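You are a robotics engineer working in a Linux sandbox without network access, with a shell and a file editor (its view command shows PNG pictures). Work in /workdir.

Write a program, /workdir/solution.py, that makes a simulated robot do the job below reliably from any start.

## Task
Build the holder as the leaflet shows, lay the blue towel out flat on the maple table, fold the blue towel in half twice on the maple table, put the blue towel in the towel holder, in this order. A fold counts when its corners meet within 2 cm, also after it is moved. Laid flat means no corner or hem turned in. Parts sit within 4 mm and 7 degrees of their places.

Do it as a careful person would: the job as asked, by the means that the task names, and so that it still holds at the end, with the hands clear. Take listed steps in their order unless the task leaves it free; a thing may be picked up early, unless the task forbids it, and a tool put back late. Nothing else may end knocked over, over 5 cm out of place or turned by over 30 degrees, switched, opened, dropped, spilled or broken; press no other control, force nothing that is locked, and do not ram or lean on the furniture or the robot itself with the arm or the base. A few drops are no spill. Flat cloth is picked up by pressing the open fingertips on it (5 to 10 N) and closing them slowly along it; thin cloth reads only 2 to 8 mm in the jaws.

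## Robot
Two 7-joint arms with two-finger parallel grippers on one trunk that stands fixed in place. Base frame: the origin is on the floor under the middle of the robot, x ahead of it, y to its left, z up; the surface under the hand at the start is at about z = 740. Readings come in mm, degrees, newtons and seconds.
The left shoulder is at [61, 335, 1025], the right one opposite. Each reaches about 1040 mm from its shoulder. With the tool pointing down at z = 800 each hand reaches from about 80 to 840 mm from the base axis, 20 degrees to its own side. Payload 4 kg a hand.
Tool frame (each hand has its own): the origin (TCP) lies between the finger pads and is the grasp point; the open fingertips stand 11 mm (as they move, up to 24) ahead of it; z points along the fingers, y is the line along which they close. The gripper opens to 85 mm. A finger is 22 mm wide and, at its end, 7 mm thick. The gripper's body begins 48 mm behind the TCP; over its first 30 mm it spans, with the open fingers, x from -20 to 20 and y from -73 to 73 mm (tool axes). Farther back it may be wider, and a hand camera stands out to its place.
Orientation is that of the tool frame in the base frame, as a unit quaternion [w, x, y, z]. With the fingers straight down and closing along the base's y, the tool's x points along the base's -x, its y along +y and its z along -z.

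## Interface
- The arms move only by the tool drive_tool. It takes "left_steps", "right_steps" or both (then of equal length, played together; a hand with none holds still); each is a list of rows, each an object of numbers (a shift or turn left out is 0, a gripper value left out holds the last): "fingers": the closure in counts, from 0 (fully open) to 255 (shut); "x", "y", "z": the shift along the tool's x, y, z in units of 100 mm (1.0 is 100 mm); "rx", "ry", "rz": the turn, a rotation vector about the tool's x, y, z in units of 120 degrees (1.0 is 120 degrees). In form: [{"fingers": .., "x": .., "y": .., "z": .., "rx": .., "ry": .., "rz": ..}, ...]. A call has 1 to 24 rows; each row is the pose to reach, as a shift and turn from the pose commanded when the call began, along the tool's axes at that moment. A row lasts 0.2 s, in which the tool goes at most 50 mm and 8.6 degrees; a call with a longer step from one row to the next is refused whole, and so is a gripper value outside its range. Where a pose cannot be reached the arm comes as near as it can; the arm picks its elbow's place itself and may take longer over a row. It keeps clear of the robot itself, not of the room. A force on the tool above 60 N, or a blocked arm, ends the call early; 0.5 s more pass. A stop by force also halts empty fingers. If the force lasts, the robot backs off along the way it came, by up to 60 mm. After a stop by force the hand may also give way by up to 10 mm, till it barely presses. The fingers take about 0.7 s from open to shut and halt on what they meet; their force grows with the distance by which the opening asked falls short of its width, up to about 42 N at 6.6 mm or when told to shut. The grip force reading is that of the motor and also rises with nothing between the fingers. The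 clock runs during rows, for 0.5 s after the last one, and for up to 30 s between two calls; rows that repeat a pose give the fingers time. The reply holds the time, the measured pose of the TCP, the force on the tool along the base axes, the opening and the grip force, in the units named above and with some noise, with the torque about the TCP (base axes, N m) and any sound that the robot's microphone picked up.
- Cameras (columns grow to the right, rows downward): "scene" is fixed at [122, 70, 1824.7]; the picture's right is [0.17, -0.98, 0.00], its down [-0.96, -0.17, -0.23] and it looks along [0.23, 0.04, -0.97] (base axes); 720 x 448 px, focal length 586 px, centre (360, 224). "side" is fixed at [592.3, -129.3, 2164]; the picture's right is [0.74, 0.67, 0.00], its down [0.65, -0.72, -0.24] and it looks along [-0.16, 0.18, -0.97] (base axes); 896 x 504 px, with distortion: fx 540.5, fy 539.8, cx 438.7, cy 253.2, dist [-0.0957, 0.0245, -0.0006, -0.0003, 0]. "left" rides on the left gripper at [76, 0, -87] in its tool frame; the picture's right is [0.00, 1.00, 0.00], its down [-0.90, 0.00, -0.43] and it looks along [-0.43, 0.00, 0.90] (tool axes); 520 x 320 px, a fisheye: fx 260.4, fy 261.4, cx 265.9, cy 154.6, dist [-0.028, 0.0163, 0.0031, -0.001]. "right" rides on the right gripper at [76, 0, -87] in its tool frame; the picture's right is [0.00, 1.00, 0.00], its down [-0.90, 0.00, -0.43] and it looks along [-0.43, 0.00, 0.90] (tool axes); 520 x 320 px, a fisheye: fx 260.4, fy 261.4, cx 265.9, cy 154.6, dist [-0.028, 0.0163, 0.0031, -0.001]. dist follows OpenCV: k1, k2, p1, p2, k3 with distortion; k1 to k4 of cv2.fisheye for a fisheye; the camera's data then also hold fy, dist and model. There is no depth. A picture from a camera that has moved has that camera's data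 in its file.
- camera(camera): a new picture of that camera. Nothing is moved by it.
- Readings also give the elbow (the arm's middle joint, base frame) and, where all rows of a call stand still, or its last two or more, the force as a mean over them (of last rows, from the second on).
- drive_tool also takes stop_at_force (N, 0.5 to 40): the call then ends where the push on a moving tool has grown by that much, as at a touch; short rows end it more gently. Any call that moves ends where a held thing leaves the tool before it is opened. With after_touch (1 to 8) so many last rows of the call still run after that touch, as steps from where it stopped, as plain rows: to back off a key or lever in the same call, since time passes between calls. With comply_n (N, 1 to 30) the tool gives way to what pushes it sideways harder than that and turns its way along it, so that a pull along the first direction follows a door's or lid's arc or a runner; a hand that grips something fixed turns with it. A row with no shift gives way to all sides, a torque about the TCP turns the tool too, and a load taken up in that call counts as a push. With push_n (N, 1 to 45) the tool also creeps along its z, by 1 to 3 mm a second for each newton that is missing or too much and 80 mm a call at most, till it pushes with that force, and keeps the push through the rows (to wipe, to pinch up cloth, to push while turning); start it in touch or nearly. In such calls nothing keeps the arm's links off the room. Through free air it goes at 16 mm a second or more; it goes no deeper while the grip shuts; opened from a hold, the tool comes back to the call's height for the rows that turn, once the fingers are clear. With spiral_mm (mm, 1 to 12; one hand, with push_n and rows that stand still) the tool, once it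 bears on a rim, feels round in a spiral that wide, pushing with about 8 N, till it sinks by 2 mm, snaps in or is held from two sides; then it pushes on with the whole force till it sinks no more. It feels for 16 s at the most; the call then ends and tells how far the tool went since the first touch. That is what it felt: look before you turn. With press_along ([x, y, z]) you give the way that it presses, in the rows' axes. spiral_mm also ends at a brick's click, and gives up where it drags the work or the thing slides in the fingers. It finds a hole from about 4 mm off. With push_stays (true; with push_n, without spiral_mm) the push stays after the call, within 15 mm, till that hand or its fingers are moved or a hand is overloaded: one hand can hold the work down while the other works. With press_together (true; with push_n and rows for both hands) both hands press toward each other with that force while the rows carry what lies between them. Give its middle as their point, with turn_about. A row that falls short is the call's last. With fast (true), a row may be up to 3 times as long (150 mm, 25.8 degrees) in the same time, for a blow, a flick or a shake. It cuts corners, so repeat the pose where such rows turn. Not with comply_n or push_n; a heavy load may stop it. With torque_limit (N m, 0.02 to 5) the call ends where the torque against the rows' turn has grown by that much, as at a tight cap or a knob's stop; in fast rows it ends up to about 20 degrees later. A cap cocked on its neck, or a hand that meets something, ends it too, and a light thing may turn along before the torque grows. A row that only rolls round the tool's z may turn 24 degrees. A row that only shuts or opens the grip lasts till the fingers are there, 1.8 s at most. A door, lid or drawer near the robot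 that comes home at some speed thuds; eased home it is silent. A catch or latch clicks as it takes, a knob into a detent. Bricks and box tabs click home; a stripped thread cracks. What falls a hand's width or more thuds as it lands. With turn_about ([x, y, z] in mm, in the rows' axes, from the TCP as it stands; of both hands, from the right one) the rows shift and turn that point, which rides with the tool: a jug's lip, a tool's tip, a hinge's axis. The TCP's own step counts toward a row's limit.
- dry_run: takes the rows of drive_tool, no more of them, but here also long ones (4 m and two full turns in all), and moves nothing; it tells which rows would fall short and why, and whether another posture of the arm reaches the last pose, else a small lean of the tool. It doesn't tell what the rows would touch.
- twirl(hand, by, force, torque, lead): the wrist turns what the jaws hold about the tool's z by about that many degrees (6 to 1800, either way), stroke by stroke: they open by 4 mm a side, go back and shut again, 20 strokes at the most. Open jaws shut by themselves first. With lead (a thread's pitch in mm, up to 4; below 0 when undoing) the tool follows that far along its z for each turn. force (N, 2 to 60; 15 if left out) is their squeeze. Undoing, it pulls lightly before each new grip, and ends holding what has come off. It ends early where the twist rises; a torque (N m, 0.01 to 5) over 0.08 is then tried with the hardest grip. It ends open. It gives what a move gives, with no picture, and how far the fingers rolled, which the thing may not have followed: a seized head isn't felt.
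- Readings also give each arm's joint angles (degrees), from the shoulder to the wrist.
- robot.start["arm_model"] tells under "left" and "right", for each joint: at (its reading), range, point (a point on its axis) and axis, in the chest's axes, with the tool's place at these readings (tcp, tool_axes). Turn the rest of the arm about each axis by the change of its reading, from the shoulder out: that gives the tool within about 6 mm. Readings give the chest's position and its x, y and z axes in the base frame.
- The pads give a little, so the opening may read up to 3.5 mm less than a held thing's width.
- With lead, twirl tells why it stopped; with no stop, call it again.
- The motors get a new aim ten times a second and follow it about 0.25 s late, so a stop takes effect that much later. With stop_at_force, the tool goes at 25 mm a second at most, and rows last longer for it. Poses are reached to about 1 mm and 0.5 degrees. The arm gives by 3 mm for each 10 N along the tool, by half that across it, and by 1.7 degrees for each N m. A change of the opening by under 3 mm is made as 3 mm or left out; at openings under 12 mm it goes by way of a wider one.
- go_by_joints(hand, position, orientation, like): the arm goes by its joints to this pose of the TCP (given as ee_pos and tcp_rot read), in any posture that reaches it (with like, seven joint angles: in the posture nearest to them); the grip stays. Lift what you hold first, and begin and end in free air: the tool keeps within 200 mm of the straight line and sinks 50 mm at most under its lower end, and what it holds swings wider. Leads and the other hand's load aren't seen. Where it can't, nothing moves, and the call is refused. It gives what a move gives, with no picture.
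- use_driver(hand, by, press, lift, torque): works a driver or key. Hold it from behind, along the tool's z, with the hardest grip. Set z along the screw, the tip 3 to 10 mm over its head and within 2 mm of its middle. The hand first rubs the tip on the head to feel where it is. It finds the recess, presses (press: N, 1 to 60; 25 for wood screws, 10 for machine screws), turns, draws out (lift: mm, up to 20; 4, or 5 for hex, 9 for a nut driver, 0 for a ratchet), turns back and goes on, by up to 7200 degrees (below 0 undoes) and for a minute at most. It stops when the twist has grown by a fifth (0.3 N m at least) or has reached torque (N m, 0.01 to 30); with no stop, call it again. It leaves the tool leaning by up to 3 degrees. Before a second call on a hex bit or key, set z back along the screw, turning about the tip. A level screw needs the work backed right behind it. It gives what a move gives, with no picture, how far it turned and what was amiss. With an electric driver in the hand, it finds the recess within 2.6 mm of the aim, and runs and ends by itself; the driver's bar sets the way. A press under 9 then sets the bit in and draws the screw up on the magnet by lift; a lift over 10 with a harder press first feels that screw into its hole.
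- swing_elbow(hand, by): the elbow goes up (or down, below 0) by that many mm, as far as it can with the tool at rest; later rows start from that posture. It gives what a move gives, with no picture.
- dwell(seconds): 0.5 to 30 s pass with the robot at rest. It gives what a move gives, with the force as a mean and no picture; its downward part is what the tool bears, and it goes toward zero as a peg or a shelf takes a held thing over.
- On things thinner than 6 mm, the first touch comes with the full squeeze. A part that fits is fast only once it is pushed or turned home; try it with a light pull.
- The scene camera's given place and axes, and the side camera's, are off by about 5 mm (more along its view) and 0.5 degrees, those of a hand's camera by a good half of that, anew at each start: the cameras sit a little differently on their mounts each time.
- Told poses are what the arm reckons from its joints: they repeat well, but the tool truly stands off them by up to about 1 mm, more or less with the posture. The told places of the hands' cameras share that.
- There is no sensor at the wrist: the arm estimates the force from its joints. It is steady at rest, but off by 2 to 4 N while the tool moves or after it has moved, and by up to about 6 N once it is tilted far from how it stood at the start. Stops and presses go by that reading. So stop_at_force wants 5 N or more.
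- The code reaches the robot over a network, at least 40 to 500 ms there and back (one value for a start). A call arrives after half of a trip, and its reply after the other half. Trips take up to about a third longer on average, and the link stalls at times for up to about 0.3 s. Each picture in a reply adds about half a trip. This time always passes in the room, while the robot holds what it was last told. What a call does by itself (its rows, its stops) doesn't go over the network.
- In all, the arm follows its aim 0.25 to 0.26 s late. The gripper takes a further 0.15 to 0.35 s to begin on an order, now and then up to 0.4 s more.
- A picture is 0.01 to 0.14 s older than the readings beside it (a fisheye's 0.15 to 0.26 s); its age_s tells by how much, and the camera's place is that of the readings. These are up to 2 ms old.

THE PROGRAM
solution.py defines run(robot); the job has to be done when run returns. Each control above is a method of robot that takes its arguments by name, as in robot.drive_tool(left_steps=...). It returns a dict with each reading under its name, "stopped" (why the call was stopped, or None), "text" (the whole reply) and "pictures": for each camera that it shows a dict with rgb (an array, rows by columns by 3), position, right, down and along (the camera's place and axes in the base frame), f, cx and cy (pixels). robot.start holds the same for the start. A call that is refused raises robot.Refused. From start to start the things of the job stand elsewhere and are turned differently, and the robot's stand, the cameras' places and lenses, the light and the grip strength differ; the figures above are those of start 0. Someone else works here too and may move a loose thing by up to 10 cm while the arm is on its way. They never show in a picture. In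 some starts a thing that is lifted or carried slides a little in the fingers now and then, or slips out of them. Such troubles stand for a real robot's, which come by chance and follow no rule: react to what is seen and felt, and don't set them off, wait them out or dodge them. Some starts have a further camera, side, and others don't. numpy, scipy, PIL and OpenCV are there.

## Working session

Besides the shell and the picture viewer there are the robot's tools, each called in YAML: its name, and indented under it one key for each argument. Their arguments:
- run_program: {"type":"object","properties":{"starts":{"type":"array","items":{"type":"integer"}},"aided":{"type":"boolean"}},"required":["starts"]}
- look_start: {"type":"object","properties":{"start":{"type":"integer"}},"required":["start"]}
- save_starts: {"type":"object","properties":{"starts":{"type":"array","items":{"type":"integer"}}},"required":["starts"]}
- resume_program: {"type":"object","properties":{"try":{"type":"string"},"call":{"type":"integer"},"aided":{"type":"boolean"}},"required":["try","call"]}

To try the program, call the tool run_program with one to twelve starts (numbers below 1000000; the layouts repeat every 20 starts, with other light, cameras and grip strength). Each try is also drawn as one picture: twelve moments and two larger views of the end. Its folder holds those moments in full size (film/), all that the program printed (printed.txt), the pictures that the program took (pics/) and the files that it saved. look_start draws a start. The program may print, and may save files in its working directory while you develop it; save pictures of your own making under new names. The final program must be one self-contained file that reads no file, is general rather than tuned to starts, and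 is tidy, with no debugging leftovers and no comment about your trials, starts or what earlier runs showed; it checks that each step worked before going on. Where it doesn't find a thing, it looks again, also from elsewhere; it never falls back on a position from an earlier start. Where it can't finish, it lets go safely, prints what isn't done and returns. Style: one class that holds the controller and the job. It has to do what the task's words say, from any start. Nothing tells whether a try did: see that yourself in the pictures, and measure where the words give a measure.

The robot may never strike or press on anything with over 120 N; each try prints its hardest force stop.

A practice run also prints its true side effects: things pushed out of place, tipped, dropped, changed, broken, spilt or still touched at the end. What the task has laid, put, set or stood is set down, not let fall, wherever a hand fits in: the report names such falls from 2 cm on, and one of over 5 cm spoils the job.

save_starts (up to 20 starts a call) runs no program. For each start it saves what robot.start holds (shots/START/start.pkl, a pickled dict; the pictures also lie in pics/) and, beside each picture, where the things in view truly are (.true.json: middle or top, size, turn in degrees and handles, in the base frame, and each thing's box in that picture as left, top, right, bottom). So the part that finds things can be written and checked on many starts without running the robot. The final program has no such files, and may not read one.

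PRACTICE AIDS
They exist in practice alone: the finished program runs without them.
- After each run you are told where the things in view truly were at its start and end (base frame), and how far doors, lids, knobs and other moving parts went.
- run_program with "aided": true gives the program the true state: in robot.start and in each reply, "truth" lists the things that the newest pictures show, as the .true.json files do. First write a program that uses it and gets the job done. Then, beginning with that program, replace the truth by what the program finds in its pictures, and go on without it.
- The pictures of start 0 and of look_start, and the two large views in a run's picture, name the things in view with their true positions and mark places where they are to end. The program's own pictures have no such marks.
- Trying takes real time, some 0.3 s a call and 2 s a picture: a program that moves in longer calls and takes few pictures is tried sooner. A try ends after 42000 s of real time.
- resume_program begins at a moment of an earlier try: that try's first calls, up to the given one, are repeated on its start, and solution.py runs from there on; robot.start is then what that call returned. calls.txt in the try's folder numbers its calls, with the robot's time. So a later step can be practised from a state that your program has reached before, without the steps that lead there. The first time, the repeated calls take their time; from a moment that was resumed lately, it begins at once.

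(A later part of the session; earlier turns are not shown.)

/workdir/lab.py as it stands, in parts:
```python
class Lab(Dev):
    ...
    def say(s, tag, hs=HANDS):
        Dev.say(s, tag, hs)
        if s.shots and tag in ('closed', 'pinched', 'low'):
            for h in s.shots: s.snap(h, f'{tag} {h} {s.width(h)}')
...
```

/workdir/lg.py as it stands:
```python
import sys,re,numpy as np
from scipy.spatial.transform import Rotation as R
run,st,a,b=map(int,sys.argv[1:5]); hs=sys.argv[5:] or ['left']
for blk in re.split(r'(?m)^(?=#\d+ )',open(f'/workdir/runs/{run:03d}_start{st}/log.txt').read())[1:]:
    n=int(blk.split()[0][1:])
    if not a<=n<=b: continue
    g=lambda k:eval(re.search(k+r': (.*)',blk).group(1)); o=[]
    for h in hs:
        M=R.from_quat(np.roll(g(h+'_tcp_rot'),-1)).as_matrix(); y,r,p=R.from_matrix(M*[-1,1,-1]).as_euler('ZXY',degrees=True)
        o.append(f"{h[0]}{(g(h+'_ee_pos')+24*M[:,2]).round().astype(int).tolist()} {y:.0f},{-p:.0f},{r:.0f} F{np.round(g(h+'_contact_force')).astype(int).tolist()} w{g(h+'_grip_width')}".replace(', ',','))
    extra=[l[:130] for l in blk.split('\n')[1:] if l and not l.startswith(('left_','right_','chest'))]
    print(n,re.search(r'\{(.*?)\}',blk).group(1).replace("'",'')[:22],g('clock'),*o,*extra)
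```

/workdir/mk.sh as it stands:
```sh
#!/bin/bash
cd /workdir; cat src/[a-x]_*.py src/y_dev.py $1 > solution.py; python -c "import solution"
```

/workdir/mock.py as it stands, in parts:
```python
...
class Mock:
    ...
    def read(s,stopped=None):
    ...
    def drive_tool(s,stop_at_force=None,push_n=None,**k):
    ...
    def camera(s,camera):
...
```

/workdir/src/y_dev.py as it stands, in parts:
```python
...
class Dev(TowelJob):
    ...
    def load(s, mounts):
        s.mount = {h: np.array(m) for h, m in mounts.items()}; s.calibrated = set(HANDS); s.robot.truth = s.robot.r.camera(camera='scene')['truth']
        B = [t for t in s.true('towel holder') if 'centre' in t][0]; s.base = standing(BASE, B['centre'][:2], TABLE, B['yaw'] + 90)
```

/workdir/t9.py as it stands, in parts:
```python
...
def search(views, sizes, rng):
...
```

```bash
cd /workdir; python lg.py 73 224 99 145 left | cut -c1-200; echo; python lg.py 73 229 70 80 left | cut -c1-250; python - <<'E'
import pickle,cv2,numpy as np
ims=[]
for f in ['p025_left_inspect','p026_left_approach','p027_right_findbase','p028_right_findslat','p030_right_inspect','p033_right_inspect']:
    c=pickle.load(open(f'/workdir/runs/073_start224/{f}.pkl','rb')); ims.append(c['rgb'][...,::-1])
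    T=c.get('truth')
    print(f,[(t['name'],t.get('centre'),t.get('yaw'),t.get('tilt')) for t in T if 'slat' in t['name'] or 'holder' in t['name']])
cv2.imwrite('/tmp/a.png',np.vstack([np.hstack(ims[:3]),np.hstack(ims[3:])]))
E
```

```text
99  189.1 l[381,-84,876] 115,-0,-0 F[-1,0,-1] w10.0 left joints allow a turn about the tool's z of: [210.0, -230.0]
101  192.4 l[483,-193,870] 115,0,0 F[0,0,-2] w10.0 left joints allow a turn about the tool's z of: [180.0, -190.0]
102 stop_at_force: 9 195.1 l[485,-192,838] 115,0,0 F[-2,-1,1] w10.0 left joints allow a turn about the tool's z of: [180.0, -190.0] stopped in row 10 (left hand): the force on the tool changed by as m
103  195.9 l[485,-192,843] 115,0,0 F[-3,0,0] w10.0 left joints allow a turn about the tool's z of: [180.0, -190.0]
104  199.8 l[501,-186,837] 115,-1,-0 F[0,1,2] w10.0 left joints allow a turn about the tool's z of: [180.0, -190.0]
105 stop_at_force: 9 201.5 l[500,-185,828] 115,-0,-0 F[1,0,0] w10.0 left joints allow a turn about the tool's z of: [180.0, -190.0] stopped in row 5 (left hand): the force on the tool changed by as mu
106  203.5 l[500,-184,850] 115,0,0 F[-1,-1,-2] w10.0 left joints allow a turn about the tool's z of: [180.0, -190.0]
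107  204.3 l[484,-177,848] 115,1,-1 F[5,0,-1] w10.4 left joints allow a turn about the tool's z of: [180.0, -190.0]
108 stop_at_force: 9 206.2 l[476,-181,828] 116,-0,0 F[2,2,1] w10.0 left joints allow a turn about the tool's z of: [180.0, -190.0]
109  207.0 l[476,-181,828] 116,-0,1 F[0,0,1] w10.0 left joints allow a turn about the tool's z of: [180.0, -190.0]
110  210.9 l[490,-173,823] 117,1,1 F[-6,-3,2] w10.4 left joints allow a turn about the tool's z of: [180.0, -190.0]
111 stop_at_force: 9 212.7 l[491,-175,814] 116,-0,0 F[-4,-1,1] w10.4 left joints allow a turn about the tool's z of: [180.0, -190.0] stopped in row 6 (left hand): the force on the tool changed by as m
112  214.1 l[492,-175,840] 115,-0,0 F[-4,0,-2] w10.0 left joints allow a turn about the tool's z of: [180.0, -190.0]
113  214.9 l[485,-192,838] 116,0,-0 F[-1,1,-2] w10.0 left joints allow a turn about the tool's z of: [180.0, -190.0]
114 stop_at_force: 9 216.2 l[486,-192,838] 116,-0,0 F[0,-1,-2] w10.0 left joints allow a turn about the tool's z of: [180.0, -190.0] stopped in row 3 (left hand): the force on the tool changed by as m
115  217.0 l[486,-192,842] 116,0,0 F[-2,0,-1] w10.0 left joints allow a turn about the tool's z of: [180.0, -190.0]
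116  220.8 l[499,-184,835] 115,0,0 F[0,-1,0] w10.0 left joints allow a turn about the tool's z of: [180.0, -190.0]
117 stop_at_force: 9 222.7 l[500,-184,824] 115,-0,0 F[-1,2,-1] w10.0 left joints allow a turn about the tool's z of: [180.0, -190.0] stopped in row 6 (left hand): the force on the tool changed by as m
118  224.0 l[499,-184,850] 115,0,0 F[-1,-2,-3] w10.0 left joints allow a turn about the tool's z of: [180.0, -190.0]
119  225.6 l[478,-180,848] 115,0,0 F[-1,0,-2] w10.0 left joints allow a turn about the tool's z of: [180.0, -190.0]
120 stop_at_force: 9 227.5 l[478,-180,825] 115,-0,0 F[0,-1,0] w10.0 left joints allow a turn about the tool's z of: [180.0, -190.0]
121  228.3 l[478,-181,827] 115,0,-0 F[0,-3,-4] w10.0 left joints allow a turn about the tool's z of: [180.0, -190.0]
122  232.3 l[494,-171,823] 115,-0,0 F[-2,0,-2] w10.0 left joints allow a turn about the tool's z of: [180.0, -200.0]
123 stop_at_force: 9 234.4 l[495,-173,804] 116,0,-0 F[0,0,-1] w10.0 left joints allow a turn about the tool's z of: [180.0, -200.0] stopped in row 7 (left hand): the force on the tool changed by as mu
124  235.5 l[496,-175,806] 115,1,-0 F[-4,6,1] w10.0 left joints allow a turn about the tool's z of: [180.0, -200.0]
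125 stop_at_force: 9 236.9 l[497,-179,802] 115,-0,0 F[-3,2,-2] w10.0 left joints allow a turn about the tool's z of: [180.0, -200.0] stopped in row 4 (left hand): the force on the tool changed by as m
126  237.9 l[497,-180,803] 115,-0,0 F[-3,5,-1] w10.0 left joints allow a turn about the tool's z of: [180.0, -200.0]
127 stop_at_force: 9 239.3 l[498,-181,802] 115,-0,0 F[-4,3,-1] w10.0 left joints allow a turn about the tool's z of: [180.0, -200.0] stopped in row 4 (left hand): the force on the tool changed by as m
128  240.3 l[497,-180,802] 115,-1,0 F[0,-3,-5] w10.0 left joints allow a turn about the tool's z of: [180.0, -200.0]
129 stop_at_force: 9 241.9 l[497,-180,801] 115,-0,-0 F[0,1,-2] w10.0 left joints allow a turn about the tool's z of: [180.0, -200.0] stopped in row 5 (left hand): the force on the tool changed by as m
130  243.0 l[498,-180,803] 115,0,0 F[0,0,-3] w10.0 left joints allow a turn about the tool's z of: [180.0, -200.0]
131 stop_at_force: 9 244.3 l[498,-181,801] 115,-0,0 F[-1,0,-1] w10.0 left joints allow a turn about the tool's z of: [180.0, -200.0] stopped in row 4 (left hand): the force on the tool changed by as m
132  245.4 l[497,-178,803] 116,-0,-0 F[1,-3,-4] w10.0 left joints allow a turn about the tool's z of: [180.0, -200.0]
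133 stop_at_force: 9 246.9 l[497,-178,802] 115,-0,-0 F[-1,2,-2] w10.0 left joints allow a turn about the tool's z of: [180.0, -200.0] stopped in row 4 (left hand): the force on the tool changed by as 
134  247.9 l[497,-179,804] 115,0,-0 F[-4,8,1] w10.0 left joints allow a turn about the tool's z of: [180.0, -200.0]
135 stop_at_force: 9 249.3 l[499,-183,801] 115,0,0 F[-1,1,0] w10.0 left joints allow a turn about the tool's z of: [180.0, -190.0] stopped in row 4 (left hand): the force on the tool changed by as muc
136  250.3 l[497,-179,803] 115,-0,-0 F[2,-3,-5] w10.0 left joints allow a turn about the tool's z of: [180.0, -200.0]
137 stop_at_force: 9 251.7 l[497,-177,802] 116,-0,-0 F[0,-2,-4] w10.0 left joints allow a turn about the tool's z of: [180.0, -200.0] stopped in row 4 (left hand): the force on the tool changed by as 
138  252.7 l[499,-181,804] 115,0,-0 F[-2,5,0] w10.0 left joints allow a turn about the tool's z of: [180.0, -200.0]
139 stop_at_force: 9 254.2 l[500,-183,802] 115,0,-0 F[-4,4,-1] w10.0 left joints allow a turn about the tool's z of: [180.0, -200.0] stopped in row 4 (left hand): the force on the tool changed by as m
140  255.2 l[496,-177,803] 115,-1,-0 F[1,-2,-4] w10.0 left joints allow a turn about the tool's z of: [180.0, -200.0]
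141 stop_at_force: 9 257.3 l[494,-173,788] 116,0,0 F[1,1,-1] w10.0 left joints allow a turn about the tool's z of: [180.0, -200.0] stopped in row 7 (left hand): the force on the tool changed by as muc
142  258.9 l[494,-172,837] 115,1,0 F[-2,0,-2] w10.0 left joints allow a turn about the tool's z of: [180.0, -200.0]
143  259.8 l[484,-191,836] 116,0,-0 F[-2,-2,2] w10.0 left joints allow a turn about the tool's z of: [180.0, -190.0]
144 stop_at_force: 9 261.0 l[485,-192,836] 116,0,-0 F[0,0,1] w10.0 left joints allow a turn about the tool's z of: [180.0, -190.0] stopped in row 3 (left hand): the force on the tool changed by as muc
145  262.7 l[485,-193,836] 116,0,0 F[0,1,1] w24.0 left joints allow a turn about the tool's z of: [180.0, -190.0]

70  131.3 l[370,462,933] -91,9,-0 F[1,0,0] w85.1 left joints allow a turn about the tool's z of: [320.0, -120.0]
72  136.2 l[372,461,900] 179,0,-1 F[1,-2,2] w23.9 left joints allow a turn about the tool's z of: [230.0, -200.0]
73  137.4 l[371,461,825] 179,1,-1 F[1,-2,2] w23.9 left joints allow a turn about the tool's z of: [230.0, -270.0]
74 stop_at_force: 10 140.4 l[371,461,778] 179,0,-1 F[0,-4,4] w23.9 left joints allow a turn about the tool's z of: [220.0, -270.0] stopped in row 7 (left hand): the force on the tool changed by as much as was asked; the commanded pose now lies on the
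75  141.3 l[371,461,781] 179,0,-1 F[1,-2,3] w23.9 left joints allow a turn about the tool's z of: [220.0, -270.0]
76  142.9 l[371,461,781] 179,0,-1 F[2,-3,3] w10.1 left joints allow a turn about the tool's z of: [220.0, -270.0]
77  145.4 l[371,461,874] 179,0,-1 F[2,-2,2] w10.1 left joints allow a turn about the tool's z of: [230.0, -200.0]
78  149.2 l[423,-19,867] -175,-0,-0 F[1,0,3] w0.0 left joints allow a turn about the tool's z of: [280.0, -170.0] stopped in row 16 (left hand): the held thing left the tool; the commanded pose is now the measured one
79  150.9 l[423,-19,867] -175,-0,-0 F[0,-1,3] w14.0 left joints allow a turn about the tool's z of: [280.0, -170.0]
80  153.0 l[423,-19,928] -175,-0,-0 F[0,-3,3] w14.0 left joints allow a turn about the tool's z of: [270.0, -170.0]
p025_left_inspect [('towel holder', [400.0, -225.0, 749.0], -64.0, 0), ('side slat', [443.0, -313.0, 777.0], -64.0, 0), ('side slat', [358.0, -137.0, 777.0], -64.0, 0), ('cross slat', [369.0, 429.0, 786.0], -88.0, 0), ('towel holder', None, -64.0, None), ('slat board', [367.0, 469.0, 754.0], -88.0, 0)]
p026_left_approach [('towel holder', [400.0, -225.0, 749.0], -64.0, 0), ('side slat', [443.0, -313.0, 777.0], -64.0, 0), ('side slat', [358.0, -137.0, 777.0], -64.0, 0), ('cross slat', [381.0, -83.0, 878.0], -155.0, 1), ('towel holder', None, -64.0, None), ('towel holder leaflet', [693.0, 120.0, 873.0], -90.0, 0)]
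p027_right_findbase [('towel holder', [396.0, -222.0, 749.0], -63.0, 0), ('side slat', [440.0, -309.0, 777.0], -63.0, 0), ('side slat', [352.0, -134.0, 777.0], -63.0, 0), ('cross slat', [485.0, -192.0, 841.0], -154.0, 0), ('towel holder', None, -63.0, None), ('slat board', [367.0, 470.0, 754.0], -89.0, 0), ('towel holder leaflet', [693.0, 120.0, 873.0], -90.0, 0)]
p028_right_findslat [('towel holder', [396.0, -222.0, 749.0], -63.0, 0), ('side slat', [440.0, -309.0, 777.0], -63.0, 0), ('side slat', [352.0, -134.0, 777.0], -63.0, 0), ('cross slat', [485.0, -192.0, 841.0], -154.0, 0), ('towel holder', None, -63.0, None), ('slat board', [367.0, 470.0, 754.0], -89.0, 0), ('towel holder leaflet', [693.0, 120.0, 873.0], -90.0, 0)]
p030_right_inspect [('towel holder', [396.0, -222.0, 749.0], -63.0, 0), ('side slat', [440.0, -309.0, 777.0], -63.0, 0), ('side slat', [352.0, -134.0, 777.0], -63.0, 0), ('cross slat', [485.0, -192.0, 841.0], -154.0, 0), ('towel holder', None, -63.0, None), ('slat board', [367.0, 470.0, 754.0], -89.0, 0), ('towel holder leaflet', [693.0, 120.0, 873.0], -90.0, 0)]
p033_right_inspect [('towel holder', [396.0, -222.0, 749.0], -63.0, 0), ('side slat', [440.0, -309.0, 777.0], -63.0, 0), ('side slat', [352.0, -134.0, 777.0], -63.0, 0), ('cross slat', [485.0, -192.0, 841.0], -154.0, 0), ('towel holder', None, -63.0, None), ('slat board', [367.0, 470.0, 754.0], -89.0, 0)]
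```

View /tmp/a.png

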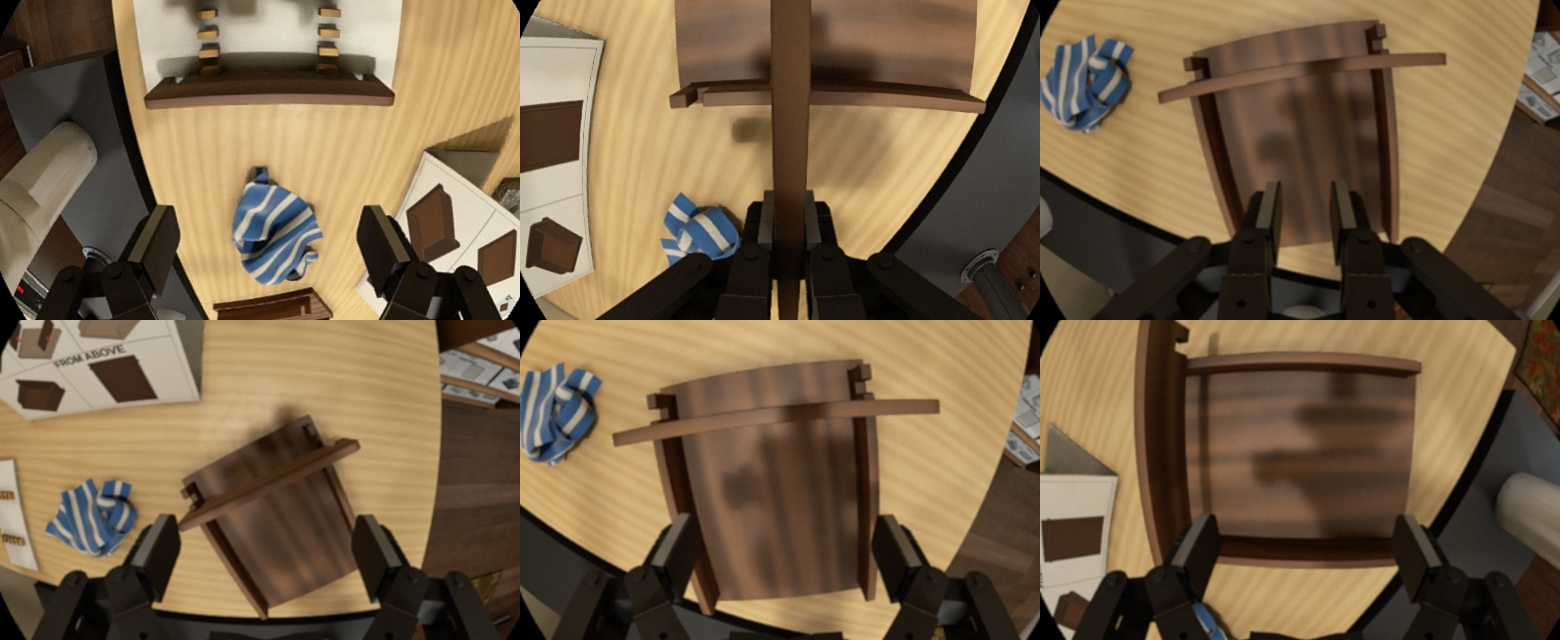

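```bash
cd /workdir; sed -n 70,82p runs/073_start229/calls.txt | cut -c1-200; cat > e57.py <<'E'
def run(robot):
    def show(tag):
        r = robot.camera(camera='scene')
        print(tag, [(t['name'], t.get('centre'), t.get('yaw'), t.get('tilt')) for t in r['truth'] if 'slat' in t['name']])
        c = robot.camera(camera='left')['pictures']['left']['rgb']
        ims.append(c[..., ::-1])
    ims = []
    show('start')
    r = robot.drive_tool(left_steps=[dict(z=-0.93 * u) for u in (0.05, 0.14, 0.28, 0.43, 0.57, 0.72, 0.86, 0.95, 1)]); print(r['left_contact_force'], r['left_ft_torque'])
    show('lifted')
    cv2.imwrite('sheet.png', np.hstack(ims))
    raise SystemError
E
./mk.sh e57.py; grep -c . runs/073_start229/calls.txt; python - <<'E'
import glob,re,collections
import numpy as np
# how often was the descent onto a standing slat stopped by force, and at which height
n=0;S=[]
for f in glob.glob('/workdir/runs/0[4-7]*_start*/log.txt'):
    B=re.split(r'(?m)^(?=#\d+ )',open(f).read())[1:]
    for b in B:
        if "'stop_at_force': 10" in b.split('\n')[0]:
            g=lambda k:eval(re.search(k+r': (.*)',b).group(1))
            p=g('left_ee_pos')
            if p[1]>330 and p[2]<830 and abs(g('left_grip_width')-24)<1:
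                n+=1; S.append(('stopped in' in b, round(p[2]-24), round(p[1])))
print(n,collections.Counter((a,b) for a,b,c in S))
E
```

```text
70 131.3 s drive_tool
71 131.5 s camera
72 136.2 s drive_tool
73 137.4 s drive_tool
74 140.4 s drive_tool
75 141.3 s drive_tool
76 142.9 s drive_tool
77 145.4 s drive_tool
78 149.2 s drive_tool
79 150.9 s drive_tool
80 153.0 s drive_tool
81 157.2 s drive_tool
82 161.5 s drive_tool
258
130 Counter({(False, 775): 24, (False, 778): 23, (False, 782): 21, (False, 774): 17, (True, 778): 11, (False, 783): 10, (False, 781): 10, (False, 777): 4, (True, 779): 4, (False, 773): 2, (False, 779): 1, (True, 777): 1, (True, 780): 1, (False, 776): 1})
```

resume_program:
  try: "073_start229"
  call: 76
  aided: true

```text
start 229: the program crashed; ended at 146 s after 5 calls; force stops 0; side effects: none; picture: runs/074_start229/film.png
truly, at the start (base frame, mm): towel holder middle [401.0, -207.0, 749.0], turned -84.0 degrees; side slat middle [371.0, 500.0, 782.0], turned -91.0 degrees; side slat middle [371.0, 460.0, 782.0], turned -91.0 degrees; cross slat middle [370.0, 420.0, 786.0], turned -91.0 degrees; blue towel middle [382.0, 136.0, 761.0], its own corners [[458.0, 46.0, 741.0], [402.0, 133.0, 741.0], [352.0, 297.0, 741.0], [470.0, 141.0, 741.0]], 27% lying open; maple table top [585.0, 120.0, 740.0], turned -90.0 degrees; towel holder top [383.0, -209.0, 759.0], turned -84.0 degrees; slat board middle [371.0, 460.0, 754.0], turned -91.0 degrees; filter base middle [888.0, 535.0, 772.0], turned -97.0 degrees; towel holder leaflet middle [711.0, 125.0, 873.0], turned -85.0 degrees
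truly, at the end (base frame, mm): towel holder middle [401.0, -207.0, 749.0], turned -84.0 degrees; side slat middle [412.0, -305.0, 777.0], turned -84.0 degrees; side slat middle [371.0, 461.0, 782.0], turned -91.0 degrees; cross slat middle [370.0, 421.0, 786.0], turned -91.0 degrees; blue towel middle [382.0, 136.0, 761.0], its own corners [[458.0, 46.0, 741.0], [402.0, 133.0, 741.0], [352.0, 297.0, 741.0], [470.0, 141.0, 741.0]], 27% lying open; maple table top [585.0, 120.0, 740.0], turned -90.0 degrees; towel holder top [383.0, -209.0, 759.0], turned -84.0 degrees; slat board middle [371.0, 461.0, 754.0], turned -91.0 degrees
start [('side slat', [412.0, -305.0, 777.0], -84.0, 0), ('side slat', [371.0, 461.0, 782.0], -91.0, 1), ('cross slat', [370.0, 421.0, 786.0], -91.0, 0), ('slat board', [371.0, 461.0, 754.0], -91.0, 0)]
[1.8, -2.7, 1.9] [0.05, 0.03, -0.17]
lifted [('side slat', [412.0, -305.0, 777.0], -84.0, 0), ('side slat', [371.0, 461.0, 782.0], -91.0, 0), ('cross slat', [370.0, 421.0, 786.0], -91.0, 0), ('slat board', [371.0, 461.0, 754.0], -91.0, 0)]
Traceback (most recent call last):
  File "solution.py", line 1304, in run
    raise SystemError
SystemError
```

```bash
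cd /workdir; ls runs/074_start229; cat runs/074_start229/calls.txt | tail -8
```

```text
calls.txt
film
film.png
pics
printed.txt
sheet.png
solution.py
74 140.4 s drive_tool
75 141.3 s drive_tool
76 142.9 s drive_tool
77 143.1 s camera
78 143.3 s camera
79 145.1 s drive_tool
80 145.2 s camera
81 145.5 s camera
```

View /workdir/runs/074_start229/sheet.png

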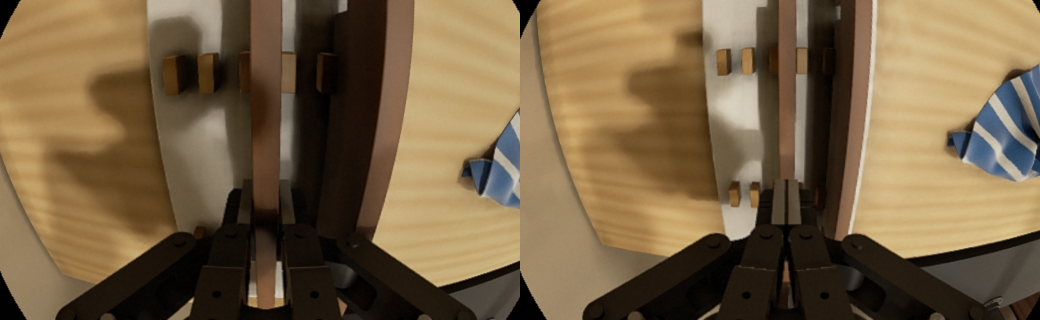

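```bash
cd /workdir; python - <<'E'
import glob,re,collections
import numpy as np
R=[];n=0
for f in sorted(glob.glob('/workdir/runs/0*_start*/say.txt')):
    L=open(f).read().split('\n')
    rims=[(float(l.split()[1]),l.split()[2]) for l in L if l.startswith('rim')]
    if not rims: continue
    n+=1
    odd=[r for r in rims if min(abs(r[0]-12),abs(r[0]-48))>2]
    built=[i for i,l in enumerate(L) if l.startswith(('BUILT','SEE'))]
    sl=[l[:75] for l in L[:built[0] if built else None] if l.startswith(('SLIPPED','INJECT'))]
    if odd or sl: print(f[14:27],odd,sl)
print(n)
E
grep -l "left the tool" runs/0*/log.txt | wc -l; grep -H "left the tool" runs/0*/log.txt | cut -c1-100 | tail -30
```

```text
029_start1/sa [(-2.0, '#60')] []
029_start22/s [(53.1, '#102'), (52.8, '#126')] []
029_start35/s [(16.6, '#58'), (-3.0, '#80')] []
032_start1/sa [(18.0, '#42'), (16.7, '#58'), (18.1, '#64'), (17.0, '#80'), (14.4, '#114'), (16.0, '#141'), (15.6, '#147')] []
032_start22/s [(9.6, '#48'), (20.3, '#92'), (22.0, '#108'), (20.9, '#124'), (45.8, '#150')] []
032_start35/s [(35.5, '#60'), (17.0, '#88'), (81.2, '#114')] []
032_start54/s [(9.6, '#61'), (16.8, '#115'), (45.5, '#139')] []
032_start63/s [(17.8, '#58'), (17.2, '#64'), (16.1, '#70'), (19.0, '#88'), (17.8, '#104'), (16.6, '#110'), (15.7, '#116'), (16.2, '#143'), (15.3, '#149'), (14.6, '#155'), (9.7, '#188'), (8.7, '#194')] ['SLIPPED #38 t78(166) stopped l: [393.1 503.2 854.6] F[-0.4, 1.0, -1.6] w0.0']
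033_start1/sa [] ['INJECT #39 t73(139)  l: [466.9  34.9 866.4] F[-1.1, 1.0, -0.6] w22.0', 'SLIPPED #39 t73(139)  l: [466.9  34.9 866.4] F[-1.1, 1.0, -0.6] w22.0 r: [ ', 'INJECT #82 t168(340)  r: [ 365.  -306.1  792.2] F[1.9, -1.2, 0.2] w22.0', 'SLIPPED #82 t168(340)  l: [342.4 559.8 958.4] F[-1.8, 1.2, 0.3] w23.9 r: [ ', 'INJECT #112 t215(443)  r: [ 383.3 -311.2  791.9] F[1.6, -3.0, 2.0] w22.0', 'SLIPPED #112 t215(443)  l: [342.4 559.8 958.5] F[0.3, 0.3, 0.2] w23.9 r: [ ']
033_start22/s [(22.8, '#124')] ['INJECT #38 t70(126)  l: [382.8 508.5 867.3] F[-0.1, 0.0, -0.9] w22.1', 'SLIPPED #38 t70(126)  l: [382.8 508.5 867.3] F[-0.1, 0.0, -0.9] w22.1 r: [ ', 'INJECT #57 t102(192)  l: [ 380.1 -154.8  812.7] F[1.0, 1.6, 0.7] w22.1', 'SLIPPED #57 t102(192)  l: [ 380.1 -154.8  812.7] F[1.0, 1.6, 0.7] w22.1 r: ', 'INJECT #77 t137(258)  r: [ 384.3 -144.5  803. ] F[0.2, 0.1, -0.7] w22.1', 'SLIPPED #77 t137(258)  l: [341.  558.7 960.3] F[-0.3, 0.1, 1.0] w25.2 r: [ ']
033_start35/s [] ['INJECT #38 t68(122)  l: [416.  451.4 802.1] F[0.5, 0.2, -0.8] w22.1', 'SLIPPED #38 t68(122)  l: [416.  451.4 802.1] F[0.5, 0.2, -0.8] w22.1 r: [ 3', 'SLIPPED #56 t99(183) stopped l: [ 416.9 -123.5  866.3] F[0.8, 0.6, 0.0] w0.', 'INJECT #78 t135(255)  r: [ 394.4 -230.4  840.3] F[-0.9, 0.0, 0.2] w22.1', 'SLIPPED #78 t135(255)  l: [340.3 558.6 960.4] F[-0.7, 0.4, 0.3] w24.0 r: [ ', 'INJECT #120 t206(403)  l: [419.1 -56.7 864. ] F[-0.1, 0.0, 0.7] w22.1', 'SLIPPED #120 t206(403)  l: [419.1 -56.7 864. ] F[-0.1, 0.0, 0.7] w22.1 r: [']
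033_start4/sa [] ['INJECT #55 t119(213)  r: [ 443.5 -313.5  781.4] F[0.0, -0.6, 3.4] w22.0', 'SLIPPED #55 t119(213)  l: [338.7 559.6 962.6] F[1.0, -0.9, -2.0] w23.9 r: [', 'INJECT #229 t402(750)  l: [367.5 468.3 861.2] F[0.6, 0.1, -1.2] w22.0', 'SLIPPED #229 t402(750)  l: [367.5 468.3 861.2] F[0.6, 0.1, -1.2] w22.0 r: [']
033_start54/s [] ['INJECT #42 t87(150)  l: [ 355.2 -150.9  813.9] F[0.6, 0.6, 2.4] w22.4', 'SLIPPED #42 t87(150)  l: [ 355.2 -150.9  813.9] F[0.6, 0.6, 2.4] w22.4 r: [', 'INJECT #63 t125(220)  r: [ 361.3 -274.7  813. ] F[0.4, 2.3, -0.5] w22.4', 'SLIPPED #63 t125(220)  l: [342.7 559.6 959. ] F[1.9, -2.1, 1.2] w22.4 r: [ ', 'INJECT #87 t162(303)  r: [ 384.3 -106.6  853. ] F[0.7, 2.2, -0.7] w72.4', 'SLIPPED #87 t162(303)  l: [342.6 559.7 959.1] F[1.0, -0.6, 0.6] w22.4 r: [ ']
033_start63/s [] ['INJECT #82 t174(322)  l: [ 399.5 -127.2  791.3] F[3.7, 0.8, -0.3] w22.0', 'SLIPPED #82 t174(322)  l: [ 399.5 -127.2  791.3] F[3.7, 0.8, -0.3] w22.0 r:']
046_start109/ [(17.1, '#81')] []
046_start110/ [(45.4, '#106')] []
046_start111/ [(45.6, '#104')] []
046_start113/ [(17.4, '#87')] ['SLIPPED #108 t205(393) stopped l: [385.  428.5 875.4] F[-0.8, -0.4, 1.1] w0', 'SLIPPED #125 t235(447) stopped l: [327.3 448.7 805. ] F[0.7, 0.2, 0.7] w17.']
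046_start114/ [(17.5, '#81')] []
046_start115/ [(18.6, '#80')] []
047_start116/ [(17.6, '#96')] []
047_start117/ [(52.9, '#169')] ['SLIPPED #83 t168(390) stopped l: [374.3 605.9 847.6] F[-0.6, -0.9, -0.8] w0', 'SLIPPED #100 t201(466) stopped l: [385.7 455.1 868.1] F[-1.8, -0.8, -0.4] w']
047_start120/ [(16.4, '#96')] []
047_start121/ [(15.7, '#111'), (45.6, '#135')] []
047_start122/ [(15.3, '#96'), (51.8, '#120')] []
047_start123/ [(45.9, '#104')] []
047_start124/ [(15.8, '#78')] []
047_start125/ [(45.8, '#126')] []
058_start152/ [] ['SLIPPED #109 t215(397) stopped l: [378.1 475.1 839. ] F[-0.6, 0.2, 0.0] w0.']
058_start153/ [(16.9, '#81'), (45.6, '#105')] []
058_start155/ [(16.7, '#81')] []
058_start156/ [(18.7, '#126'), (36.0, '#156')] []
058_start157/ [(42.4, '#55'), (15.8, '#87')] []
058_start158/ [(45.9, '#106')] []
058_start159/ [(15.2, '#80')] ['SLIPPED #100 t190(351) stopped l: [391.1 480.7 868.7] F[1.1, 0.3, -0.2] w0.']
058_start162/ [(18.2, '#82')] []
058_start163/ [(21.7, '#80'), (53.0, '#104')] []
073_start221/ [(9.7, '#80')] []
073_start223/ [(51.6, '#190')] ['SLIPPED #138 t255(520) stopped l: [417.3 253.6 870.6] F[0.2, -0.4, 0.2] w0.']
073_start224/ [(36.7, '#108'), (33.8, '#120')] []
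073_start225/ [(17.7, '#79')] []
073_start227/ [(51.4, '#104')] []
073_start229/ [] ['SLIPPED #78 t149(333) stopped l: [422.6 -18.7 867.3] F[0.7, -0.2, 3.1] w0.0']
073_start230/ [(17.5, '#81')] []
073_start231/ [(23.8, '#81')] []
60
27
runs/031_start63/log.txt:stopped in row 2 (left hand): the held thing left the tool; the commanded p
runs/031_start63/log.txt:stopped in row 6 (left hand): the held thing left the tool; the commanded p
runs/031_start63/log.txt:stopped in row 5 (left hand): the held thing left the tool; the commanded p
runs/032_start63/log.txt:stopped in row 8 (left hand): the held thing left the tool; the commanded p
runs/033_start35/log.txt:stopped in row 20 (left hand): the held thing left the tool; the commanded 
runs/046_start113/log.txt:stopped in row 5 (left hand): the held thing left the tool; the commanded 
runs/046_start113/log.txt:stopped in row 7 (left hand): the held thing left the tool; the commanded 
runs/047_start117/log.txt:stopped in row 7 (left hand): the held thing left the tool; the commanded 
runs/047_start117/log.txt:stopped in row 6 (left hand): the held thing left the tool; the commanded 
runs/047_start118/log.txt:stopped in row 3 (left hand): the held thing left the tool; the commanded 
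runs/048_start131/log.txt:stopped in row 7 (right hand): the held thing left the tool; the commanded
runs/048_start135/log.txt:stopped in row 7 (right hand): the held thing left the tool; the commanded
runs/049_start128/log.txt:stopped in row 3 (left hand): the held thing left the tool; the commanded 
runs/052_start143/log.txt:stopped in row 3 (right hand): the held thing left the tool; the commanded
runs/052_start143/log.txt:stopped in row 6 (right hand): the held thing left the tool; the commanded
runs/052_start146/log.txt:stopped in row 4 (right hand): the held thing left the tool; the commanded
runs/054_start128/log.txt:stopped in row 1 (right hand): the held thing left the tool; the commanded
runs/054_start128/log.txt:stopped in row 1 (right hand): the held thing left the tool; the commanded
runs/054_start128/log.txt:stopped in row 3 (right hand): the held thing left the tool; the commanded
runs/054_start128/log.txt:stopped in row 1 (right hand): the held thing left the tool; the commanded
runs/054_start128/log.txt:stopped in row 1 (right hand): the held thing left the tool; the commanded
runs/054_start128/log.txt:stopped in row 1 (right hand): the held thing left the tool; the commanded
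runs/058_start152/log.txt:stopped in row 6 (left hand): the held thing left the tool; the commanded 
runs/058_start158/log.txt:stopped in row 3 (right hand): the held thing left the tool; the commanded
runs/058_start158/log.txt:stopped in row 3 (right hand): the held thing left the tool; the commanded
runs/058_start159/log.txt:stopped in row 8 (left hand): the held thing left the tool; the commanded 
runs/058_start159/log.txt:stopped in row 4 (right hand): the held thing left the tool; the commanded
runs/072_start202/log.txt:stopped in row 1 (left hand): the held thing left the tool; the commanded 
runs/073_start223/log.txt:stopped in row 8 (left hand): the held thing left the tool; the commanded 
runs/073_start229/log.txt:stopped in row 16 (left hand): the held thing left the tool; the commanded
```

```bash
cd /workdir; for d in 046_start113 047_start117 058_start152 058_start159 073_start223 032_start63; do echo $d; grep -B2 -A5 -m2 SLIPPED runs/$d/say.txt | grep -v see1 | cut -c1-110; done; cat > e57.py <<'E'
def run(robot):
    r = robot.camera(camera='scene')
    print([(t['name'], t.get('centre'), t.get('yaw'), t.get('tilt')) for t in r['truth'] if 'slat' in t['name']])
    cv2.imwrite('sheet.png', np.hstack([robot.camera(camera='left')['pictures']['left']['rgb'][..., ::-1], r['pictures']['scene']['rgb'][:320, :, ::-1]]))
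    raise SystemError
E
./mk.sh e57.py
```

```text
046_start113
  see3 1.15 236.0 [361.5 529.2 784.2] 176 up[ 0.  -0.1 10. ] #102 t192(366) 
SLIPPED #108 t205(393) stopped l: [385.  428.5 875.4] F[-0.8, -0.4, 1.1] w0.0 r: [ 340.6 -560.3  959.7] F[-0.1
  see3 1.21 236.0 [358.7 443.  745.1] 170 up[-1.7 -9.9 -0. ] #120 t223(426) 
SLIPPED #125 t235(447) stopped l: [327.3 448.7 805. ] F[0.7, 0.2, 0.7] w17.6 r: [ 340.5 -560.3  959.6] F[0.6, 
  see3 1.23 236.0 [354.5 443.8 745. ] -10 up[-1.7 -9.8 -0. ] #138 t255(486) 
base [ 407.2 -123.7] -13.02 #152 t291(578)  r: [475.2 -35.  874.9] F[0.9, 0.0, 0.1] w10.0
rim 48.7 #154 t296(590) stopped r: [ 492.7 -168.9  839.7] F[0.4, -1.7, 1.1] w10.0
swept 24.1 #157 t303(611) stopped r: [ 508.7 -173.   815.6] F[-0.1, -1.7, 2.3] w10.0
047_start117
  see3 1.13 260.0 [373.8 606.  780.3] 1 up[ 0.  -0.1 10. ] #78 t154(359) 
  see3 1.00 236.0 [374.  525.  784.1] -179 up[-0.1 -0.  10. ] #78 t154(360) 
SLIPPED #83 t168(390) stopped l: [374.3 605.9 847.6] F[-0.6, -0.9, -0.8] w0.0 r: [ 342.8 -558.8  961.1] F[-0.3
  see3 1.12 260.0 [373.7 605.8 780. ] 1 up[-0.1 -0.2 10. ] #94 t185(428) 
  see3 0.98 236.0 [374.3 524.9 784. ] -179 up[-0.1 -0.1 10. ] #94 t185(429) 
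SLIPPED #100 t201(466) stopped l: [385.7 455.1 868.1] F[-1.8, -0.8, -0.4] w0.0 r: [ 342.7 -559.   961.1] F[-1.
  see3 1.11 236.0 [375.6 524.8 783.3] -180 up[-0.  -0.1 10. ] #111 t216(504) 
  see3 1.11 260.0 [383.6 450.6 745.1] 1 up[-0.1 10.   0. ] #111 t216(505) 
058_start152
  see3 0.91 260.0 [377.7 475.4 781. ] -3 up[-0.  -0.1 10. ] #103 t201(373) 
  see3 0.76 236.0 [375.4 435.7 785. ] -3 up[-0.  -0.1 10. ] #103 t201(374) 
SLIPPED #109 t215(397) stopped l: [378.1 475.1 839. ] F[-0.6, 0.2, 0.0] w0.0 r: [ 340.8 -558.8  960.5] F[0.6, 
  see3 0.81 260.0 [376.6 475.9 781.9] 177 up[  0.    0.1 -10. ] #120 t230(423) 
  see3 0.76 236.0 [375.5 435.3 784.6] 177 up[-0.1 -0.1 10. ] #120 t230(424) 
058_start159
  see3 1.19 236.0 [391.1 481.3 784.9] -172 up[ 0.1 -0.3 10. ] #95 t178(334) 
SLIPPED #100 t190(351) stopped l: [391.1 480.7 868.7] F[1.1, 0.3, -0.2] w0.0 r: [ 338.2 -558.7  960.8] F[0.4, 
  see3 1.30 236.0 [385.8 508.7 771.2] -172 up[-1.4  9.9  0.1] #111 t202(374) 
base [ 389.9 -159.4] -0.16 #126 t241(453)  r: [434.2 -56.2 875.4] F[-0.8, 1.2, -1.6] w10.0
rim 49.4 #128 t247(464) stopped r: [ 481.6 -184.7  840.4] F[-0.4, 1.7, 0.5] w10.0
swept 24.2 #131 t254(484) stopped r: [ 500.1 -183.9  816.2] F[-1.1, 0.0, -0.1] w10.0
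--
closed #204 t362(728)  l: [340.6 560.7 960. ] F[0.1, 0.1, 0.2] w85.2 r: [446.3 218.8 743.4] F[0.0, 1.8, 6.8] w
pinched #206 t364(737) stopped l: [340.6 560.7 960. ] F[0.0, 0.0, 0.2] w85.2 r: [445.4 217.7 777.2] F[-0.6, 0.
SLIPPED #209 t375(768)  l: [340.6 560.7 960. ] F[0.1, 0.0, 0.4] w85.2 r: [445.8 218.6 738.4] F[-0.6, 0.8, 5.2]
SEE p36 stray 45 sides [163. 136. 254. 182.] mid [387. 210.] | open 0.28 top 815 L 104 171 S 104 194 D 272 78 
270.0 [362. 350.] 0.40 a-53 i-143 [478. 196.] 1.00 a120 i-150 #216 t385(791) 
closed #222 t400(842)  l: [339.1 560.7 959.7] F[-0.2, 0.2, -0.6] w85.2 r: [452.5 219.4 741.3] F[-0.6, 1.0, 7.9
pinched #224 t403(864)  l: [339.2 560.8 959.6] F[-0.1, 0.3, -0.6] w85.2 r: [451.7 218.1 776.5] F[0.0, 1.4, 0.1
closed #229 t415(966)  l: [364.2 327.7 741.5] F[1.0, -4.5, 7.8] w2.4 r: [449.7 219.7 776. ] F[-3.3, 3.2, -0.8]
073_start223
  see3 0.90 260.0 [394.8 462.7 780.6] 1 up[-0.1 -0.1 10. ] #131 t239(488) 
  see3 0.75 236.0 [395.2 422.9 784.8] -179 up[ 0.1  0.  10. ] #131 t239(488) 
SLIPPED #138 t255(520) stopped l: [417.3 253.6 870.6] F[0.2, -0.4, 0.2] w0.0 r: [ 340.7 -558.7  960.2] F[0.0, 
  see3 1.06 260.0 [412.1 277.6 745.9] -2 up[ -0.3 -10.   -0.1] #149 t268(551) 
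  see3 0.58 236.0 [396.3 430.4 784.6] 1 up[ 0.2 -2.2  9.8] #149 t268(552) 
base [ 383.5 -220.9] -14.36 #163 t306(644)  r: [428.2 -94.6 866.8] F[-0.8, 2.7, -0.3] w10.1
032_start63
  see3 0.78 236.0 [394.  421.5 780.8] 1 up[-0.1 -0.3 10. ] e-1.0 #33 t65(138) 
  see3 0.71 260.0 [393.6 462.3 782.6] 0 up[-0.  -0.1 10. ] e1.0 #33 t65(138) 
SLIPPED #38 t78(166) stopped l: [393.1 503.2 854.6] F[-0.4, 1.0, -1.6] w0.0
  see3 0.93 260.0 [393.6 463.6 782.3] 1 up[ 0.  -0.3 10. ] e1.0 #49 t94(201) 
  see3 0.93 260.0 [383.1 551.6 752.6] -2 up[ 0.4  9.8 -2.1] e1.0 #49 t94(201) 
```

resume_program:
  try: "073_start229"
  call: 77
  aided: true

```text
start 229: the program crashed; ended at 146 s after 2 calls; force stops 0; side effects: th side1 is still touched; picture: runs/075_start229/film.png
truly, at the start (base frame, mm): towel holder middle [401.0, -207.0, 749.0], turned -84.0 degrees; side slat middle [371.0, 500.0, 782.0], turned -91.0 degrees; side slat middle [371.0, 460.0, 782.0], turned -91.0 degrees; cross slat middle [370.0, 420.0, 786.0], turned -91.0 degrees; blue towel middle [382.0, 136.0, 761.0], its own corners [[458.0, 46.0, 741.0], [402.0, 133.0, 741.0], [352.0, 297.0, 741.0], [470.0, 141.0, 741.0]], 27% lying open; maple table top [585.0, 120.0, 740.0], turned -90.0 degrees; towel holder top [383.0, -209.0, 759.0], turned -84.0 degrees; slat board middle [371.0, 460.0, 754.0], turned -91.0 degrees; filter base middle [888.0, 535.0, 772.0], turned -97.0 degrees; towel holder leaflet middle [711.0, 125.0, 873.0], turned -85.0 degrees
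truly, at the end (base frame, mm): towel holder middle [401.0, -207.0, 749.0], turned -84.0 degrees; side slat middle [412.0, -305.0, 777.0], turned -84.0 degrees; side slat middle [371.0, 461.0, 876.0], turned -91.0 degrees; cross slat middle [370.0, 421.0, 786.0], turned -91.0 degrees; blue towel middle [382.0, 136.0, 761.0], its own corners [[458.0, 46.0, 741.0], [402.0, 133.0, 741.0], [352.0, 297.0, 741.0], [470.0, 141.0, 741.0]], 27% lying open; maple table top [585.0, 120.0, 740.0], turned -90.0 degrees; towel holder top [383.0, -209.0, 759.0], turned -84.0 degrees; slat board middle [371.0, 461.0, 754.0], turned -91.0 degrees
[('side slat', [412.0, -305.0, 777.0], -84.0, 0), ('side slat', [371.0, 461.0, 876.0], -91.0, 1), ('cross slat', [370.0, 421.0, 786.0], -91.0, 0), ('slat board', [371.0, 461.0, 754.0], -91.0, 0)]
Traceback (most recent call last):
  File "solution.py", line 1297, in run
    raise SystemError
SystemError
```

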